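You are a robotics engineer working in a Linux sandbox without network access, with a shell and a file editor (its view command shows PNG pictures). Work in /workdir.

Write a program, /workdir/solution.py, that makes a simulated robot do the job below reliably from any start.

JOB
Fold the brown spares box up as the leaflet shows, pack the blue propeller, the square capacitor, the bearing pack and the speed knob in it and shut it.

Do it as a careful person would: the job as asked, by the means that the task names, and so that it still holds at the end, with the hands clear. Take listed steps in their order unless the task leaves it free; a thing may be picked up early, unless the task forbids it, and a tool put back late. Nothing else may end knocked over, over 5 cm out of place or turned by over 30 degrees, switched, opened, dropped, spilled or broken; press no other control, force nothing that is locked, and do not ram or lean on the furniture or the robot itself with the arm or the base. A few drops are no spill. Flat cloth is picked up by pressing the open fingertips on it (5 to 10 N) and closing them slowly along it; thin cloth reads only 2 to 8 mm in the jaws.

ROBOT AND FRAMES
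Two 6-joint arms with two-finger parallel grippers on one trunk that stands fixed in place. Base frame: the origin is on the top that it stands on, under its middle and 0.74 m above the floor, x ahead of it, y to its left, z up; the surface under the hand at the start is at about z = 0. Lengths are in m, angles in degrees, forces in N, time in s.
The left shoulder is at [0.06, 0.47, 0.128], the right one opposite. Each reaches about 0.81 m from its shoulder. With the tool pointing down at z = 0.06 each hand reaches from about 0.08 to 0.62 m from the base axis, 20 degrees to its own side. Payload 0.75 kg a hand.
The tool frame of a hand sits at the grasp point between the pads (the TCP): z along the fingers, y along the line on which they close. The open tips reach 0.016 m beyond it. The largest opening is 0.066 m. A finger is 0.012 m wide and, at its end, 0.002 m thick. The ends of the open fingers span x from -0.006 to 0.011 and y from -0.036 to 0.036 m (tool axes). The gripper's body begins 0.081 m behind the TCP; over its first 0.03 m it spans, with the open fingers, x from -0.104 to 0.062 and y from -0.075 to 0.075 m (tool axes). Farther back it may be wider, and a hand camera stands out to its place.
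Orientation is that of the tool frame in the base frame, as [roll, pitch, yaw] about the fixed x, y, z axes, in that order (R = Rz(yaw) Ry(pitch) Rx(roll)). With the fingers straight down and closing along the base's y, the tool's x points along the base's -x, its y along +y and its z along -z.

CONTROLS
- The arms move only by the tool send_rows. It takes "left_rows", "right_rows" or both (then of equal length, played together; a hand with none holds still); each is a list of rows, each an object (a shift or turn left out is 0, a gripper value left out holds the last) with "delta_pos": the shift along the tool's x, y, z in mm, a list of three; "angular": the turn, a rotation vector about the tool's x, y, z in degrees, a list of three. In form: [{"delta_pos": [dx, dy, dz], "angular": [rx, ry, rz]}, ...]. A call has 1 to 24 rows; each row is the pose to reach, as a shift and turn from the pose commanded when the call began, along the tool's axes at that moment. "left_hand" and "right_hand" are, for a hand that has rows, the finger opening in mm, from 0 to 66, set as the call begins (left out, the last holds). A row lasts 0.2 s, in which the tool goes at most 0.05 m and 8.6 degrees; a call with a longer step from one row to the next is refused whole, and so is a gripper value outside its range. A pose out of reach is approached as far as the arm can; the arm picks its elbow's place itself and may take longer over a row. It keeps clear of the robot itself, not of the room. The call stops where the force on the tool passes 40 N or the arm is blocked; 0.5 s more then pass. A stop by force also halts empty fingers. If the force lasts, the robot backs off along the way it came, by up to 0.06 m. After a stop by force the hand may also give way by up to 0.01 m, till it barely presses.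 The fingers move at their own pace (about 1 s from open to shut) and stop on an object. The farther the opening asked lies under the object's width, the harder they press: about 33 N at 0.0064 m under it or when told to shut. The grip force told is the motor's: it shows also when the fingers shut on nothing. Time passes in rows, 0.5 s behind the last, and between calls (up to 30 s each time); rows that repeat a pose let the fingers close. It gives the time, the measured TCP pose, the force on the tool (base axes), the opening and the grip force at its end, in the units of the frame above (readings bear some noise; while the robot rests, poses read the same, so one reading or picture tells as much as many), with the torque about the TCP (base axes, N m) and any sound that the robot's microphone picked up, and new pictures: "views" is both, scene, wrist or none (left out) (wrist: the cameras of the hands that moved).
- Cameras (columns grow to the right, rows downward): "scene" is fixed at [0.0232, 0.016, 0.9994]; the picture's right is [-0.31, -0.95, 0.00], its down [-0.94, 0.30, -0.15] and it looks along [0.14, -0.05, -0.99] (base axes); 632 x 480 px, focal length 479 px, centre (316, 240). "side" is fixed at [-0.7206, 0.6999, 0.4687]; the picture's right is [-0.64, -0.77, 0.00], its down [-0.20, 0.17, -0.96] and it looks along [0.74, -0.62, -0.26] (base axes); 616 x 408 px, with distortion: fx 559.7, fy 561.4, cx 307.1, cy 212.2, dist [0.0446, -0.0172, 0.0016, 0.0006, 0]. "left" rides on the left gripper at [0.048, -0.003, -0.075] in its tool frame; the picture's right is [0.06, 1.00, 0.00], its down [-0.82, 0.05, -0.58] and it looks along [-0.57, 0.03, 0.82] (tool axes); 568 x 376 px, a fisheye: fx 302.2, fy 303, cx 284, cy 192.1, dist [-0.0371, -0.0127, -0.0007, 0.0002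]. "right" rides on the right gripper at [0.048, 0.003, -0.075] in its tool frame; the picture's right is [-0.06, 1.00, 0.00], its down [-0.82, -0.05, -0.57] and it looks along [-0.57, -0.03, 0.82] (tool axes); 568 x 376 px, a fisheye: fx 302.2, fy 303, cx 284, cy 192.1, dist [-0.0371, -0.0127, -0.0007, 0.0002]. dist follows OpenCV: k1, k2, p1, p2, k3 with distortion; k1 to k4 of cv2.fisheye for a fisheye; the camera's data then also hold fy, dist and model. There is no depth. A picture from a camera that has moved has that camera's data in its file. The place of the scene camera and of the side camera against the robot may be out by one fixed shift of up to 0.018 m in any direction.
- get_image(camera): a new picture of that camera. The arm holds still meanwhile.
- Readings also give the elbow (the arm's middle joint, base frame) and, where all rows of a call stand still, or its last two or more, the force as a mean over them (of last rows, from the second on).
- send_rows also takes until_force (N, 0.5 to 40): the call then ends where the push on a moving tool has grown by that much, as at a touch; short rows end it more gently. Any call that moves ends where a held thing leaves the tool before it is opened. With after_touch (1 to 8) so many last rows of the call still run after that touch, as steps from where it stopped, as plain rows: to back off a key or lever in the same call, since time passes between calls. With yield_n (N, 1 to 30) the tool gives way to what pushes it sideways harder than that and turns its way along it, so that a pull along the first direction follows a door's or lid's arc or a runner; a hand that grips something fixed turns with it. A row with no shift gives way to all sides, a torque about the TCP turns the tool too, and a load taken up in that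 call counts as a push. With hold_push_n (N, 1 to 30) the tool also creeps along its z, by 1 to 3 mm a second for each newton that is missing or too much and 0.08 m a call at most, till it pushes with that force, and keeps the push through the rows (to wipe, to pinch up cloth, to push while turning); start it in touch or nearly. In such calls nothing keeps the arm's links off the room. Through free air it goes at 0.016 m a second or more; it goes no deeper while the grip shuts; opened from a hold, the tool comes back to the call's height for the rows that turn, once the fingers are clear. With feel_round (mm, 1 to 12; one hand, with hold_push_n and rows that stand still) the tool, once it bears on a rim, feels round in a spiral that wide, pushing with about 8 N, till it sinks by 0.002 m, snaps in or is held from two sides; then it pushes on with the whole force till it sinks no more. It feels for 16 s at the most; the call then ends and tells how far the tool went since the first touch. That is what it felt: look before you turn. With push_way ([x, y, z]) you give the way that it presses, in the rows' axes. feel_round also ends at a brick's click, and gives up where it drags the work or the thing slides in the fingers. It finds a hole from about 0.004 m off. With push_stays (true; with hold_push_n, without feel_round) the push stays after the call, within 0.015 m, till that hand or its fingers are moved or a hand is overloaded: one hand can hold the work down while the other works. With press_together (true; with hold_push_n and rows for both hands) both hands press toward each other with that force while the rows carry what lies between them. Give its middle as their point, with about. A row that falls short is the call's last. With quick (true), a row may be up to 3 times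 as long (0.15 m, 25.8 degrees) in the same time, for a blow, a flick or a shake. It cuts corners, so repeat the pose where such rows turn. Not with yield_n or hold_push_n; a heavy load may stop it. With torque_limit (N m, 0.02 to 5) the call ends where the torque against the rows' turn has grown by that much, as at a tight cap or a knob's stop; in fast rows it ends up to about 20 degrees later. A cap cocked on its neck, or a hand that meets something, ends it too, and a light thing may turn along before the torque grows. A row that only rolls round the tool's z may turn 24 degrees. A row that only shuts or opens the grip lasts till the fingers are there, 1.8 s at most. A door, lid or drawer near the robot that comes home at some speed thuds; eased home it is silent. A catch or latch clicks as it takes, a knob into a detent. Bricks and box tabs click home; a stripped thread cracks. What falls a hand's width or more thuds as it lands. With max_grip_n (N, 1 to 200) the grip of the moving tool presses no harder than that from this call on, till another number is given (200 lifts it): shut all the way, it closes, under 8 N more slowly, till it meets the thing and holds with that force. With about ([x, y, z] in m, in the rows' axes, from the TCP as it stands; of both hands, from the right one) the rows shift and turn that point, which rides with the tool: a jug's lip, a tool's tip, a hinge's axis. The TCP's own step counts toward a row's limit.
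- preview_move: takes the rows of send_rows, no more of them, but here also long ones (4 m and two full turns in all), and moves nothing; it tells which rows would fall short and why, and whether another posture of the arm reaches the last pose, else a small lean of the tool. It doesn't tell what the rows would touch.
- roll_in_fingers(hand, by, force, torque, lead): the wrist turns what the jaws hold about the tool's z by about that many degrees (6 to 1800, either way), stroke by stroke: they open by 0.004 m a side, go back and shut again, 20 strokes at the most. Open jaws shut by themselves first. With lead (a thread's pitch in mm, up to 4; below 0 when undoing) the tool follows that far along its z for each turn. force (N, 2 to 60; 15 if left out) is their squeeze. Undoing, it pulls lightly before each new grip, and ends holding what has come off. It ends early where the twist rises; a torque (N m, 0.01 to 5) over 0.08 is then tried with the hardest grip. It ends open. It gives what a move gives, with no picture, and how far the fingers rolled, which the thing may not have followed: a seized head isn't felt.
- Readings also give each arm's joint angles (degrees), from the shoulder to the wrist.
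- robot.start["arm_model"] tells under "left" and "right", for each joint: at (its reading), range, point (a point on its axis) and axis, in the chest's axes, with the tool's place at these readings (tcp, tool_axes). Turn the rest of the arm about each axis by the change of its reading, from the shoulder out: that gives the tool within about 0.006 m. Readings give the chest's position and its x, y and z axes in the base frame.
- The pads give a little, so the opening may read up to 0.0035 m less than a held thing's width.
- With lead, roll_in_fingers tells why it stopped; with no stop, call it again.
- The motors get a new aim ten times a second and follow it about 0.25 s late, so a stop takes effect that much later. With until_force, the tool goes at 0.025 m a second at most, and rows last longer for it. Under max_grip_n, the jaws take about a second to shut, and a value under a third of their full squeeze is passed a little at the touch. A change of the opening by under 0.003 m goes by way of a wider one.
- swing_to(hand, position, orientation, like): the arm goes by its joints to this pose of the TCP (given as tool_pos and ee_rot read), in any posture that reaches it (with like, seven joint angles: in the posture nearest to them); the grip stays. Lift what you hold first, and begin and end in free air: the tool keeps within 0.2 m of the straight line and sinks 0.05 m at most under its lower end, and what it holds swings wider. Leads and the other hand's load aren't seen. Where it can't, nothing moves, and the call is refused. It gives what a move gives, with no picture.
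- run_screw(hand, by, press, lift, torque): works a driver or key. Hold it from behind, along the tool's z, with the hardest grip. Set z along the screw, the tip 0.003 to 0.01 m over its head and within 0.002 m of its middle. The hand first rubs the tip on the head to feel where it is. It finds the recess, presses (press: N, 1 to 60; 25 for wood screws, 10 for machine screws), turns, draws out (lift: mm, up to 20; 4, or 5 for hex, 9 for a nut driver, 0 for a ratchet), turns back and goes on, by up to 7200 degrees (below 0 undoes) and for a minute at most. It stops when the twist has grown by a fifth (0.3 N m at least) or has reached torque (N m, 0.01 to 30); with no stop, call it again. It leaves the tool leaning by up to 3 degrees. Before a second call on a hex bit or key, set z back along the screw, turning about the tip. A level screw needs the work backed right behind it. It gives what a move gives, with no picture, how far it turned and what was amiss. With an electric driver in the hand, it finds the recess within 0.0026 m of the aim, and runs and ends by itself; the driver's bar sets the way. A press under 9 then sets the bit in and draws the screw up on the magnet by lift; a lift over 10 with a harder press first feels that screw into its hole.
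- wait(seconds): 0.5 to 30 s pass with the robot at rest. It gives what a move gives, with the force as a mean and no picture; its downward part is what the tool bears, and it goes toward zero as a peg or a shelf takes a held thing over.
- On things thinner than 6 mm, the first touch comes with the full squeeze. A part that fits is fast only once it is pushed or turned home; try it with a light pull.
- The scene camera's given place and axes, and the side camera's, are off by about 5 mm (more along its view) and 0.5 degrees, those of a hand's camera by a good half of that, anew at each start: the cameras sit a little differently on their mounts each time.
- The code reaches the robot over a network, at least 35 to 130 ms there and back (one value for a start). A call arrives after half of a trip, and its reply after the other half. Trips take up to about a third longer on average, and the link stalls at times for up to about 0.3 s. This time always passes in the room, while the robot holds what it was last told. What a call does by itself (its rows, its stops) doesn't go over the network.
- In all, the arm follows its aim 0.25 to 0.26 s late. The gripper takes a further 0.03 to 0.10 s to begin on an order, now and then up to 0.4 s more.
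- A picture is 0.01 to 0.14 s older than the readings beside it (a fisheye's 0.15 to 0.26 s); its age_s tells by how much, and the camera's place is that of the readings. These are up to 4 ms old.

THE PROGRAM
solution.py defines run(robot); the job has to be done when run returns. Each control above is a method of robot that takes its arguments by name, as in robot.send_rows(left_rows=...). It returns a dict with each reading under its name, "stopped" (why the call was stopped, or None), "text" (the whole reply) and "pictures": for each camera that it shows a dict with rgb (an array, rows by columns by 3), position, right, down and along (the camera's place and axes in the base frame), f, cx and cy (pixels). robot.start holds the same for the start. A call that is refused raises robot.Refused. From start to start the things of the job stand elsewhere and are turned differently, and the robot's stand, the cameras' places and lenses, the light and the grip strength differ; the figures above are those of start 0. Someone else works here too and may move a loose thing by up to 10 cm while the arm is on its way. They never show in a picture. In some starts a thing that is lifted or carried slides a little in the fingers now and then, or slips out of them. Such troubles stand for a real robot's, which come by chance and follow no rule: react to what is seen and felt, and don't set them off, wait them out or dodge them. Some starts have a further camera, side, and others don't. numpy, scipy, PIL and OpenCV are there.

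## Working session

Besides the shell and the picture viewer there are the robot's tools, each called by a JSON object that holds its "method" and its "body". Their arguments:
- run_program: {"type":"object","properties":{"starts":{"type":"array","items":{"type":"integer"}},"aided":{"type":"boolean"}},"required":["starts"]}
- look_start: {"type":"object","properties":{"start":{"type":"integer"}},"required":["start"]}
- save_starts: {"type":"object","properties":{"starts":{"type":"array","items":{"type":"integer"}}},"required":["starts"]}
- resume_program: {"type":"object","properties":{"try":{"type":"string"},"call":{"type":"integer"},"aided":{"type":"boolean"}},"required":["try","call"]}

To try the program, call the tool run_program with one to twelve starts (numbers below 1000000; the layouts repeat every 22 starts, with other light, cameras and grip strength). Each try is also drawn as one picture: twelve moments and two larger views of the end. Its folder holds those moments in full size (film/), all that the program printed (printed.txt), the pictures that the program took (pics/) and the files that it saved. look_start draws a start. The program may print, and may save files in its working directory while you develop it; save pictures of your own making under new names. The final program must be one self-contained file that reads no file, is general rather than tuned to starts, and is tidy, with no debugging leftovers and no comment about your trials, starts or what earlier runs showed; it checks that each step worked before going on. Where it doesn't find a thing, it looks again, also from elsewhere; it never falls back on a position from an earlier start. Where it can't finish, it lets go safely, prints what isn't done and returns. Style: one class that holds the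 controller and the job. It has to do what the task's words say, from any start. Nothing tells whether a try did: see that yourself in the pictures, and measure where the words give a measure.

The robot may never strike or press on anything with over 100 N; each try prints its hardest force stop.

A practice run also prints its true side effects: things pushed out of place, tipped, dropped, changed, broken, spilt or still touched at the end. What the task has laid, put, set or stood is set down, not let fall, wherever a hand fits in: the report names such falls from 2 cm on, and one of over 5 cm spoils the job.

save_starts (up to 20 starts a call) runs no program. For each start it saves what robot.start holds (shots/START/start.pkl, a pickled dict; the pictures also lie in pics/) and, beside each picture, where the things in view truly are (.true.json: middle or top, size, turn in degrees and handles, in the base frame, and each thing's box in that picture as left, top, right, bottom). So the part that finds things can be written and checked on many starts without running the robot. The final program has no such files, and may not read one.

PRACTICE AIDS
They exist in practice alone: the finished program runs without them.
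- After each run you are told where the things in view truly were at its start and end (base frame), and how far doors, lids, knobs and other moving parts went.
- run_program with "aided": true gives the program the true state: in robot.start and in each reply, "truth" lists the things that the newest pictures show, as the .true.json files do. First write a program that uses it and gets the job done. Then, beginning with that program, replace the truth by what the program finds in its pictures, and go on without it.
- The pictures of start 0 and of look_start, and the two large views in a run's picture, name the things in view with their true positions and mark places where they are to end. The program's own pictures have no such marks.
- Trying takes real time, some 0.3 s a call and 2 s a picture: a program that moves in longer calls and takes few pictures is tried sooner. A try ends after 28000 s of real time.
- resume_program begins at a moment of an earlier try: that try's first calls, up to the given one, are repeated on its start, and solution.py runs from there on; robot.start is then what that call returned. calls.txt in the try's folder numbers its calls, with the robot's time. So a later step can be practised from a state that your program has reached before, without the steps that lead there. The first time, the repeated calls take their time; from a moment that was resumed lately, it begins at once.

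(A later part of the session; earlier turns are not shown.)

```bash
cd /workdir && tools/o
```

```text
== 052_start10
FAIL @ 32   line 650, in get_bearings;  File "/workdir/dev/spy.py", line 41, in calibrate;  File "/workdir/dev/spy.py", line 29, in state;  File "/workdir/dev/spy.py", line 24, in tang;TypeError: string indices must be integers, not 'numpy.bool';
== 052_start2
FAIL @ 32   line 650, in get_bearings;  File "/workdir/dev/spy.py", line 41, in calibrate;  File "/workdir/dev/spy.py", line 29, in state;  File "/workdir/dev/spy.py", line 24, in tang;TypeError: string indices must be integers, not 'numpy.bool';
== 052_start7
FAIL @ 32   line 650, in get_bearings;  File "/workdir/dev/spy.py", line 41, in calibrate;  File "/workdir/dev/spy.py", line 29, in state;  File "/workdir/dev/spy.py", line 24, in tang;TypeError: string indices must be integers, not 'numpy.bool';
04:28:33
```

```bash
cd /workdir && ls && cat dev/spy.py
```

```text
dev
pics
runs
shots
solution.py
start0
tools
view
import sys,pickle,traceback,time,os
sys.path.insert(0,'/workdir/dev')
from main import *
import dbg
np.set_printoptions(precision=1,suppress=True,linewidth=200)
class Spy(dbg.Dbg):
    def __init__(s,robot): s.r=robot;s.start=robot.start;s.Refused=robot.Refused;s.n=0;s.truth={};s.note(robot.start)
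    def __getattr__(s,k):
        def f(**a):
            s.n+=1;r=getattr(s.r,k)(**a);s.note(r)
            if k!='get_image':
                ex=[l[:150] for l in r['text'].split('\n') if not l.startswith(('left_','right_','time','chest','left joints','right joints','stops so far'))]
                if ex: print('   TEXT',s.n,ex,where())
            return r
        return f
def where(): return '/'.join(f'{f.name}:{f.lineno}' for f in traceback.extract_stack() if f.filename.endswith('main.py') and f.name not in('go','move','play','call','run','<lambda>','retry'))
class T(BoxPacker):
    def tplace(s):
        B=s.mirror@s.robot.tbox();y=B[:3,1];return np.array([B[0,3],B[1,3],np.degrees(np.arctan2(-y[0],y[1]))])
    def tang(s):
        t=s.robot.truth;o={}
        for k,v in t.items():
            if 'now' in v and s.robot.n-v['n']<2:
                if k[0] in 'LR' and k!='LID': k='fn'[(k[0]=='R')!=(s.mirror[1,1]>0)]+k[1:]
                o[k]=v['now']
        return o
    def state(s):
        if 'box' not in s.robot.truth: return ''
        A=s.tang();old=s.__dict__.setdefault('shown',{});ch={k:v for k,v in A.items() if abs(v-old.get(k,0))>2.5};old.update(ch)
        return f"err {s.place-s.tplace()} "+(f"tilt{s.robot.truth['box']['tilt']} " if s.robot.truth['box']['tilt'] else '')+' '.join(f'{k}={v:.0f}' for k,v in ch.items())
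    def log(s,tag,h=None):
        h=h or s.front;s.picture(h);s.picture('scene')
        print(s.robot.n,tag,'tip',s.tip(h),'d',s.tip(h)-at(s.here(h),TIP),'w %.1f'%s.opening(h),s.state())
    def picture(s,name):
        v=super().picture(name)
        PICS.append(dict({k:x for k,x in v.items() if k not in('light','warm','green','dark','card','rgb')},jpg=cv2.imencode('.png',v['rgb'])[1],n=s.robot.n,truth=dict(s.robot.truth),cam=s.camera(v),place=s.place.copy(),fold={k:a.copy() for k,a in s.fold.items()},where=where()))
        return v
    def fit(s,*a): s.shares=super().fit(*a);return s.shares
    def calibrate(s,*a):
        try: super().calibrate(*a)
        finally: print(s.robot.n,'calib',s.place,s.state(),(s.shares*100).astype(int),'\n   ',*[s.offset[h] for h in HANDS],*[s.mount[h][:3] for h in HANDS])
    def survey(s,h,*c,**k):
        try: return super().survey(h,*c,**k)
        finally: print(s.robot.n,'survey',(s.shares*100).astype(int),*[f'{"".join(map(str,x[0]))}~{s.angle(x[0]):.0f}' for x in c],s.state())
    def terr(s,name):
        t=s.robot.truth.get(name)
        if not t or name not in s.spares: return s.spares.get(name)
        p=at(s.mirror,np.array(t['centre'])*1000);e=s.spares[name]-[p[0],p[1],t['yaw']*s.mirror[1,1]];P=SPARES[name]['period'];e[2]=(e[2]+P/2)%P-P/2;return e
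    def spot(s,*a):
        f=super().spot(*a)
        for k,v in f.items(): s.__dict__.setdefault('sc',{}).setdefault(k,[]).append(int(100*v[0]))
        return f
    def search(s,names):
        s.sc={}
        try: super().search(names)
        finally: print(s.robot.n,'search',*[f'{n.split()[1][:4]} {max(s.sc.get(n,[0]))}/{len(s.sc.get(n,[]))} {s.terr(n)}' for n in names])
    def locate(s,name):
        s.sc={}
        try: super().locate(name)
        finally: print(s.robot.n,'locate',name,s.spares[name],s.sc.get(name),'err',s.terr(name))
PICS=[]
def make(first=0,last=99,load=None,extra=None,cls=T):
    def run(robot):
        sys.stdout=open('out.txt','w',buffering=1);spy=Spy(robot);t0=time.time()
        if load:
            s=cls.__new__(cls);s.__dict__.update(pickle.load(open(f'/workdir/runs/{load}/state{first-1}.pkl','rb')));s.robot=spy;spy.n=s.n;spy.truth=s.truth
        else: s=cls(spy)
        try:
            for i,(what,step) in list(enumerate(s.steps()))[first:last+1]:
                step();print(f'== {i} {what} @{spy.n} t={s.reply["time"]:.0f} real={time.time()-t0:.0f}');s.n=spy.n;s.truth=spy.truth
                pickle.dump({k:v for k,v in s.__dict__.items() if k!='robot' and (k!='album' or i<2)},open(f'state{i}.pkl','wb'))
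            if extra: extra(s)
        except Exception: print('FAIL @',spy.n,'\n'.join(l for l in traceback.format_exc().split('\n')[3:] if not l.startswith('    ')).replace('File "/workdir/dev/main.py", ','').replace('\n',';'))
        pickle.dump(dict(pics=PICS,**{k:getattr(s,k) for k in('offset','mount','grey','mirror','arm','front','back')}),open('pics.pkl','wb'))
    return run
```

```bash
cd /workdir && sed -n 1,430p dev/main.py
```

```text
"""Folds the spares box, packs the four spares in it and shuts it.

Lengths are in mm, angles in degrees, forces in N.  The bench frame is the robot's base frame,
mirrored in y if need be so that the front of the box faces -y.  The arm on that side is the front
hand, the other one the back hand.  The box frame lies under the middle of the box's floor, with y
toward the lid; FAR and NEAR are its +x and -x sides.

A crease that is held for some seconds keeps about 0.6 of its angle, so panels are folded well past
the angle at which they are to stay.
"""
import contextlib
import itertools
import re

import cv2
import numpy as np
from scipy.ndimage import map_coordinates
from scipy.spatial.transform import Rotation

X, Y, Z = np.eye(3)
NO_FORCE = np.zeros(3)
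HANDS = ("left", "right")
FAR, NEAR = 1, -1
BACK, FRONT = 1, -1

# The arms' soft joints: lag from friction (degrees), sag (degrees per N m), stiffness (N m per radian).
JOINTS = [0, 1, 3, 4, 5, 6]
LAG = np.array([0.33, 0.17, 0.45, 0.155, 0.125, 0.30])
LAG_PER_LOAD = np.array([0, 0.07, 0, 0, 0, 0])
SAG_PER_LOAD = np.array([0, 0.142, 0.14, 0, 0.4, 0])
STIFFNESS = np.array([64., 230, 200, 100, 140, 10])

# Tool frame: the point between the fingertips, and points that bound the rest of the gripper.
TIP = np.array([3.3, 0, 16.6])
HULL = np.array([(x, y, z) for z in (-81, -140) for x, reach in ((-104, 22), (-65, 22), (-28, 72), (30, 72), (62, 15))
                 for y in np.linspace(-reach, reach, 5)])


def both_halves(half):
    return half + [(-x, y) for x, y in reversed(half)]


def blank_panels():
    """The flat blank: for each panel its parent, a point on its crease, the crease's axis and its outline."""
    panels = {
        "floor": (None, (0, 0), X, both_halves([(86.5, -79.2), (86.5, 79.1)])),
        "front": ("floor", (0, -79.2), -X, both_halves([(88, -127.1), (88, -79.2)])),
        "rim": ("front", (0, -127.1), -X, both_halves([(84.9, -133.8), (84.9, -127.1)])),
        "inner": ("rim", (0, -133.8), -X, both_halves([(28, -179.3), (31, -181.6), (64, -181.6), (67, -179.3),
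                                                       (80.7, -179.3), (83.5, -133.8)])),
        "back": ("floor", (0, 79.1), X, both_halves([(88, 79.1), (88, 127.1)])),
        "lid": ("back", (0, 127.1), X, both_halves([(81.7, 127.1), (81.7, 275)])),
        "flap": ("lid", (0, 275), X, both_halves([(77, 275), (65, 315)]))}
    for d in (FAR, NEAR):
        side = [(86.5, -75.7), (134.7, -75.7), (134.7, 75.7), (86.5, 75.7)]
        wing = [(81.7, 134), (96, 141), (110, 158), (121.5, 178), (121.5, 255), (81.7, 267)]
        panels["side", d] = ("floor", (d * 86.5, 0), -d * Y, np.multiply(side, (d, 1)))
        panels["wing", d] = ("lid", (d * 81.7, 0), -d * Y, np.multiply(wing, (d, 1)))
        for e, end in ((FRONT, 134.8), (BACK, 131.5)):
            ear = [(90, 75.7), (132.5, 75.7), (132.5, end - 19.7), (121.5, end), (90, end)]
            panels["ear", d, e] = (("side", d), (0, e * 75.7), e * X, np.multiply(ear, (d, e)))
    return panels


def unit(v):
    v = np.asarray(v, float)
    return v / (np.linalg.norm(v, axis=-1, keepdims=True) + 1e-12)


def rot(axis, degrees):
    x, y, z = axis
    k = np.array([[0, -z, y], [z, 0, -x], [-y, x, 0]])
    a = np.radians(degrees)
    return np.eye(3) + np.sin(a) * k + (1 - np.cos(a)) * k @ k


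def pose(p=(0, 0, 0), r=np.eye(3)):
    m = np.eye(4)
    m[:3, :3], m[:3, 3] = r, p
    return m


def lying(x, y, yaw):
    return pose([x, y, 0], rot(Z, yaw))


def inv(m):
    return pose(-m[:3, :3].T @ m[:3, 3], m[:3, :3].T)


def at(m, points):
    return np.asarray(points) @ m[:3, :3].T + m[:3, 3]


def hinge(point, axis, degrees):
    r = rot(axis, degrees)
    return pose(point - r @ point, r)


def arc(point, axis, start, end, m):
    """The poses through which m passes as it turns about a hinge."""
    angles = np.linspace(start, end, int(np.ceil(abs(end - start) / 6)) + 1)[1:]
    return [hinge(point, axis, a) @ m for a in angles]


def twist(x):
    return pose(x[:3], Rotation.from_rotvec(x[3:6], degrees=True).as_matrix())


def turn_of(m):
    return Rotation.from_matrix(m[:3, :3]).as_rotvec(degrees=True)


def squared(columns):
    u, _, v = np.linalg.svd(np.array(columns).T)
    return u @ v


def blend(a, b, t):
    r = a[:3, :3] @ Rotation.from_rotvec(t * turn_of(inv(a) @ b), degrees=True).as_matrix()
    return pose((1 - t) * a[:3, 3] + t * b[:3, 3], r)


def hand(p, yaw=90, lean=0, finger=0, tilt=0):
    """The tool pose that puts a fingertip at p.

    At yaw 0 the jaws close along y; lean lays the wrist toward -y and tilt toward +x; finger is the
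    tip's distance from the middle of the jaws.
    """
    r = rot(Y, tilt) @ rot(X, lean) @ rot(Z, yaw) @ np.diag([-1., 1, -1])
    return pose(p - r @ (TIP + finger * Y), r)


def drawn_back(m, distance):
    return m @ pose(-distance * Z)


def along_outline(outline, step=5):
    """Points along a closed outline and its direction at each; the direction is zero at the corners."""
    points, ways = [], []
    for a, b in zip(np.array(outline), np.roll(outline, -1, 0)):
        for t in np.linspace(0, 1, max(1, int(np.linalg.norm(b - a) / step)), endpoint=False):
            points.append([*(a + t * (b - a)), 0])
            ways.append([*unit(b - a) * (t > 0), 0])
    return np.array(points), np.array(ways)


def spun(part, times):
    return np.vstack([np.array(part) @ rot(Z, 360 * k / times)[:2, :2].T for k in range(times)])


def fill(image, outline, value=1):
    return cv2.fillPoly(image, [np.int32(np.round(16 * outline[:, :2]))], value, shift=4)


PANELS = blank_panels()
EDGES = {name: along_outline(panel[3]) for name, panel in PANELS.items()}
WORK_PLACE = np.array([185., -40, 4])
FINGER_ROOM = both_halves([(70, -215), (145, -160), (145, 0)])

# Each spare: its outline, the turn after which it looks the same, the ways across it in which the jaws
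# can close (direction, width), and where it goes in the box (x, y, direction of the jaws).
BLADE = [(12, -6), (33, -17), (43, -21), (50, -15), (53.5, 0), (51, 14), (46, 24), (39, 26), (30, 20), (21, 8),
         (12, 6), (6.5, 11.3)]
SPARES = {
    "speed knob": dict(outline=spun([(17, 0)], 24), radius=17, period=5, across=[(a, 34) for a in range(0, 180, 30)],
                       goal=(14, -44, 0)),
    "square capacitor": dict(outline=spun([(19, -15), (19, 15)], 2), radius=24, period=180, across=[(90, 30), (0, 38)],
                             goal=(53, -15, 90)),
    "bearing pack": dict(outline=spun([(22.5, -17), (22.5, 17)], 2), radius=28, period=180, across=[(90, 34), (0, 45)],
                         goal=(51, 30, 90)),
    "blue propeller": dict(outline=spun(BLADE, 3), radius=54, period=120, across=[(a, 26) for a in (36, 156, 96)],
                           goal=(-22, 13, 96))}
GRASP_HEIGHT = 8

# The part of the bench that is searched, as a grid of points.
CELL = 1.5
BENCH = np.dstack(np.meshgrid(np.arange(-180, 540, CELL), np.arange(-660, 660, CELL), [0.]))


class Trouble(Exception):
    """A step did not go as planned."""


class BoxPacker:
    def __init__(self, robot):
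        self.robot = robot
        self.reply = robot.start
        self.build_arms(1)
        self.offset = {h: np.zeros(6) for h in HANDS}
        self.mount = {name: np.zeros(6) for name in (*HANDS, "scene")}
        self.grey = {name: self.grey_of(robot.start["pictures"][name]["rgb"]) for name in self.mount}
        self.aim, self.sent, self.lag, self.push = {}, {}, {}, {}
        for h in HANDS:
            self.take_over(h)
        self.place = WORK_PLACE.copy()
        self.fold = {name: np.zeros(1) for name in PANELS}
        self.spares = {}
        self.bare = np.zeros(BENCH.shape[:2], bool)
        self.album = []
        self.clicked = False

    # ------------------------------------------------------------------ the arms' model

    def build_arms(self, sign):
        """Sets up the bench frame, with y multiplied by sign, and both arms' kinematics in it."""
        start = self.robot.start
        self.mirror = np.diag([1., sign, 1, 1])
        self.back, self.front = HANDS[::sign]
        chest = self.mirror @ pose(1000 * np.array(start["chest position"]), squared(start["chest axes"]))
        self.arm = {}
        for h in HANDS:
            m = start["arm_model"][h]
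            self.arm[h] = dict(at=np.array(m["at"])[JOINTS], range=np.array(m["range"])[JOINTS],
                               point=at(chest, 1000 * np.array(m["point"])[JOINTS]),
                               axis=sign * unit(np.array(m["axis"])[JOINTS]) @ chest[:3, :3].T,
                               tool=chest @ pose(1000 * np.array(m["tcp"]), squared(m["tool_axes"])) @ self.mirror)

    def mirrored(self, m):
        return self.mirror @ m @ self.mirror

    def chain(self, h, q):
        """The tool's pose, and a point on each joint's axis and its direction."""
        arm, m, points, ways = self.arm[h], np.eye(4), [], []
        for point, axis, angle in zip(arm["point"], arm["axis"], q - arm["at"]):
            points.append(at(m, point))
            ways.append(m[:3, :3] @ axis)
            m = m @ hinge(point, axis, angle)
        return m @ arm["tool"], np.array(points), np.array(ways)

    def solve(self, h, goal, q):
        q = np.array(q, float)
        for _ in range(50):
            m, points, ways = self.chain(h, q)
            miss = np.r_[(goal[:3, 3] - m[:3, 3]) / 1000, np.radians(turn_of(goal @ inv(m)))]
            if abs(miss).max() < 2e-5:
                break
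            jac = np.vstack([np.cross(ways, m[:3, 3] - points).T / 1000, ways.T])
            step = np.degrees(np.linalg.solve(jac.T @ jac + 1e-6 * np.eye(6), jac.T @ miss))
            q += step * min(1, 15 / abs(step).max())
        return q

    def posture(self, h, goal, near):
        """The joint readings, close to those given, at which the tool truly is at goal; None if there are none."""
        q = self.solve(h, goal, near + self.offset[h])
        reached = np.linalg.norm(self.chain(h, q)[0][:3, 3] - goal[:3, 3]) < 0.5
        q -= self.offset[h]
        low, high = self.arm[h]["range"].T
        return q if reached and (q > low + 1.5).all() and (q < high - 1.5).all() else None

    def natural_posture(self, h, goal):
        out = at(goal, -200 * Z) - self.arm[h]["point"][1]
        bearing = np.degrees(np.arctan2(out[1], out[0])) * self.arm[h]["axis"][0][2]
        roll = -turn_of(inv(self.chain(h, np.array([bearing, 10, 80, 0, 90, 0]))[0]) @ goal)[2]
        return self.posture(h, goal, np.array([bearing, 10, 80, 0, 90, roll * self.arm[h]["axis"][0][2]]))

    def is_handy(self, h, goal):
        """Whether the arm reaches goal with room to its own shoulder and to the mast."""
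        body = np.vstack([at(goal, HULL), at(goal, TIP)])
        if (not 215 < np.linalg.norm(at(goal, -200 * Z) - self.arm[h]["point"][1]) < 585
                or np.hypot(body[:, 0], body[:, 1]).min() < 50):
            return False
        q = self.natural_posture(h, goal)
        return q is not None and abs(q[5]) < 165 and 15 < q[4] < 121

    def read_pose(self, h):
        r = Rotation.from_euler("xyz", self.reply[h + "_ee_rot"], degrees=True).as_matrix()
        return self.mirrored(pose(1000 * np.array(self.reply[h + "_tool_pos"]), r))

    def read_joints(self, h):
        return self.solve(h, self.read_pose(h), np.array(self.reply[h + "_joint angles"])[JOINTS])

    def opening(self, h):
        return 1000 * self.reply[h + "_width"]

    def tool(self, h):
        """Where the tool is."""
        return self.chain(h, self.read_joints(h) + self.offset[h])[0]

    def goal(self, h):
        """Where the tool is meant to be."""
        return self.chain(h, self.aim[h] + self.offset[h])[0]

    def command(self, h, q, lag=0, push=NO_FORCE):
        """The base-frame pose to command so that the soft joints come to rest at q, pushing with a force."""
        m, points, ways = self.chain(h, q)
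        masses = (((points[1] + points[2]) / 2, 0.8, 1), ((points[2] + points[4]) / 2, 0.75, 2),
                  (at(m, [-10, 0, -125]), 0.9, 5))
        load = -0.00981 * sum(kg * np.cross(ways, p - points)[:, 2] * (np.arange(6) <= last) for p, kg, last in masses)
        press = np.degrees(np.cross(ways, at(m, TIP) - points) @ (push + Z) / 1000 / STIFFNESS)
        return self.mirrored(self.chain(h, q + lag * (LAG + LAG_PER_LOAD * abs(load)) - SAG_PER_LOAD * load + press)[0])

    # ------------------------------------------------------------------ moving

    def call(self, control, **arguments):
        self.reply = getattr(self.robot, control)(**arguments)
        self.clicked |= "click" in self.reply["text"]

    def take_over(self, h):
        """Goes on from where the arm has stopped."""
        self.aim[h], self.lag[h], self.push[h] = self.read_joints(h), np.zeros(6), NO_FORCE
        self.sent[h] = self.command(h, self.aim[h])

    def anchor(self, h):
        """Rows are relative; this makes the pose that they start from a known one."""
        self.call("swing_to", hand=h, position=(self.sent[h][:3, 3] / 1000).tolist(),
                  orientation=Rotation.from_matrix(self.sent[h][:3, :3]).as_euler("xyz", degrees=True).tolist(),
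                  like=np.insert(self.aim[h], 2, 0).tolist())

    def plan_rows(self, h, poses, push):
        q, lag, sent, rows = self.aim[h], self.lag[h], self.sent[h], []
        for i, m in enumerate(poses):
            new = self.posture(h, m, q)
            if new is None:
                raise Trouble(f"the {h} hand cannot reach its pose")
            q, lag = new, np.clip(lag + (new - q) / 0.1, -1, 1)
            force = self.push[h] + (push - self.push[h]) * min(1, (i + 1) / 3)
            wanted = self.command(h, q, lag, force)
            sent = blend(sent, wanted, 8.4 / max(8.4, np.linalg.norm(turn_of(inv(sent) @ wanted))))
            rows.append((sent, q, lag, force))
        return rows

    def move(self, paths, speed=150, spin=35, grip=None, push=None, hold=0, carrying=False):
        """Takes hands along paths of bench-frame poses; grip and push give openings and lasting forces by hand."""
        grip, push = grip or {}, push or {}
        paths = {h: [self.goal(h), *np.reshape(paths.get(h, self.goal(h)), (-1, 4, 4))] for h in {*paths, *grip, *push}}
        poses = {h: [] for h in paths}
        for legs in zip(*(zip(path, path[1:]) for path in paths.values())):
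            seconds = max(max(np.linalg.norm(a[:3, 3] - b[:3, 3]) / speed, np.linalg.norm(turn_of(inv(a) @ b)) / spin)
                          for a, b in legs)
            count = max(1, int(np.ceil(seconds / 0.2 - 0.05)))
            for h, (a, b) in zip(paths, legs):
                poses[h] += [blend(a, b, (k + 1) / count) for k in range(count)]
        rows = {h: self.plan_rows(h, p + p[-1:] * max(hold, 3 - len(p) if push else 0), push.get(h, self.push[h]))
                for h, p in poses.items()}
        self.play(rows, grip, carrying)

    def play(self, rows, grip, carrying):
        first, count = 0, max(map(len, rows.values()))
        while first < count:
            arguments = {h + "_hand": float(np.clip(width, 0, 66)) for h, width in grip.items()}
            for h in rows:
                part = rows[h][first:first + 24]
                steps = [inv(self.sent[h]) @ row[0] for row in part]
                arguments[h + "_rows"] = [{"delta_pos": s[:3, 3].tolist(), "angular": turn_of(s).tolist()} for s in steps]
            self.call("send_rows", **arguments)
            for h in rows:
                self.sent[h], self.aim[h], self.lag[h], self.push[h] = rows[h][first:first + 24][-1]
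            stop = self.reply["stopped"]
            if stop and "left the tool" in stop and not carrying:
                first = min(first + int(re.search(r"row (\d+)", stop + " row 24")[1]), count - 1)
                for h in HANDS:
                    rows.setdefault(h, [(self.sent[h], self.aim[h], self.lag[h], self.push[h])] * count)
                    self.take_over(h)
            elif stop or "out of reach" in self.reply["text"]:
                for h in HANDS:
                    self.take_over(h)
                raise Trouble(stop or "a pose was out of reach")
            else:
                first, grip = first + 24, {}

    @property
    def box(self):
        return lying(*self.place)

    def go(self, h, path=None, grip=None, push=None, **options):
        """Moves one hand; the path and the force are in the box frame."""
        self.move({h: self.goal(h) if path is None else self.box @ path}, grip=None if grip is None else {h: grip},
                  push=None if push is None else {h: self.box[:3, :3] @ push}, **options)

    def here(self, h):
        return inv(self.box) @ self.goal(h)

    def tip(self, h):
        return at(inv(self.box) @ self.tool(h), TIP)

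    def pause(self, seconds):
        self.call("wait", seconds=seconds)

    def rise(self, h, height=70):
        """Eases off any push, then goes straight up."""
        m = self.here(h)
        up = pose(max(0, height - at(m, TIP)[2]) * Z) @ m
        self.go(h, [m] * (4 if self.push[h].any() else 0) + [up], push=NO_FORCE)

    def travel(self, h, goal, **options):
        """Goes to a bench-frame pose round the arm's own shoulder, with the fingertips changing height evenly."""
        q = self.natural_posture(h, goal)
        if q is None:
            raise Trouble(f"the {h} hand cannot reach its pose")
        postures = np.linspace(self.aim[h], q, 2 + int(abs(q - self.aim[h]).max() / 20))
        path = np.array([self.chain(h, q + self.offset[h])[0] for q in postures])
        heights = np.array([at(m, TIP)[2] for m in path])
        path[:, 2, 3] += np.linspace(heights[0], heights[-1], len(path)) - heights
        self.move({h: path[1:]}, **options)

    def let_go(self, h):
        """Frees a hand from whatever it was doing and takes it up, as far as that is possible."""
        for motion in (lambda: self.go(h, push=NO_FORCE, grip=self.opening(h) + 14, hold=3),
                       lambda: self.go(h, drawn_back(self.here(h), 45), speed=60),
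                       lambda: self.rise(h, 110)):
            with contextlib.suppress(Trouble, self.robot.Refused):
                motion()

    def persist(self, attempt, failure, tries=4):
        """Repeats attempt(number of the try) until it tells of success."""
        for number in range(tries):
            try:
                if attempt(number):
                    return
            except Trouble as trouble:
                print(f"Trying again, because {trouble}.")
                for h in HANDS:
                    self.let_go(h)
        raise Trouble(failure)

    def stand_by(self, h):
        end = FRONT if h == self.front else BACK
        self.rise(h, 150)
        self.travel(h, hand([265, 420 * end, 190], 0), speed=200)

    # ------------------------------------------------------------------ seeing

    @staticmethod
    def grey_of(rgb):
        """The tint in which a camera shows grey things."""
        pixels = cv2.blur(np.float32(rgb), (5, 5)).reshape(-1, 3)
        light = pixels.mean(1)
        grey = (light > 25) & (np.ptp(pixels, axis=1) < 0.34 * light)
        return np.median(pixels[grey] / light[grey, None], 0)
```

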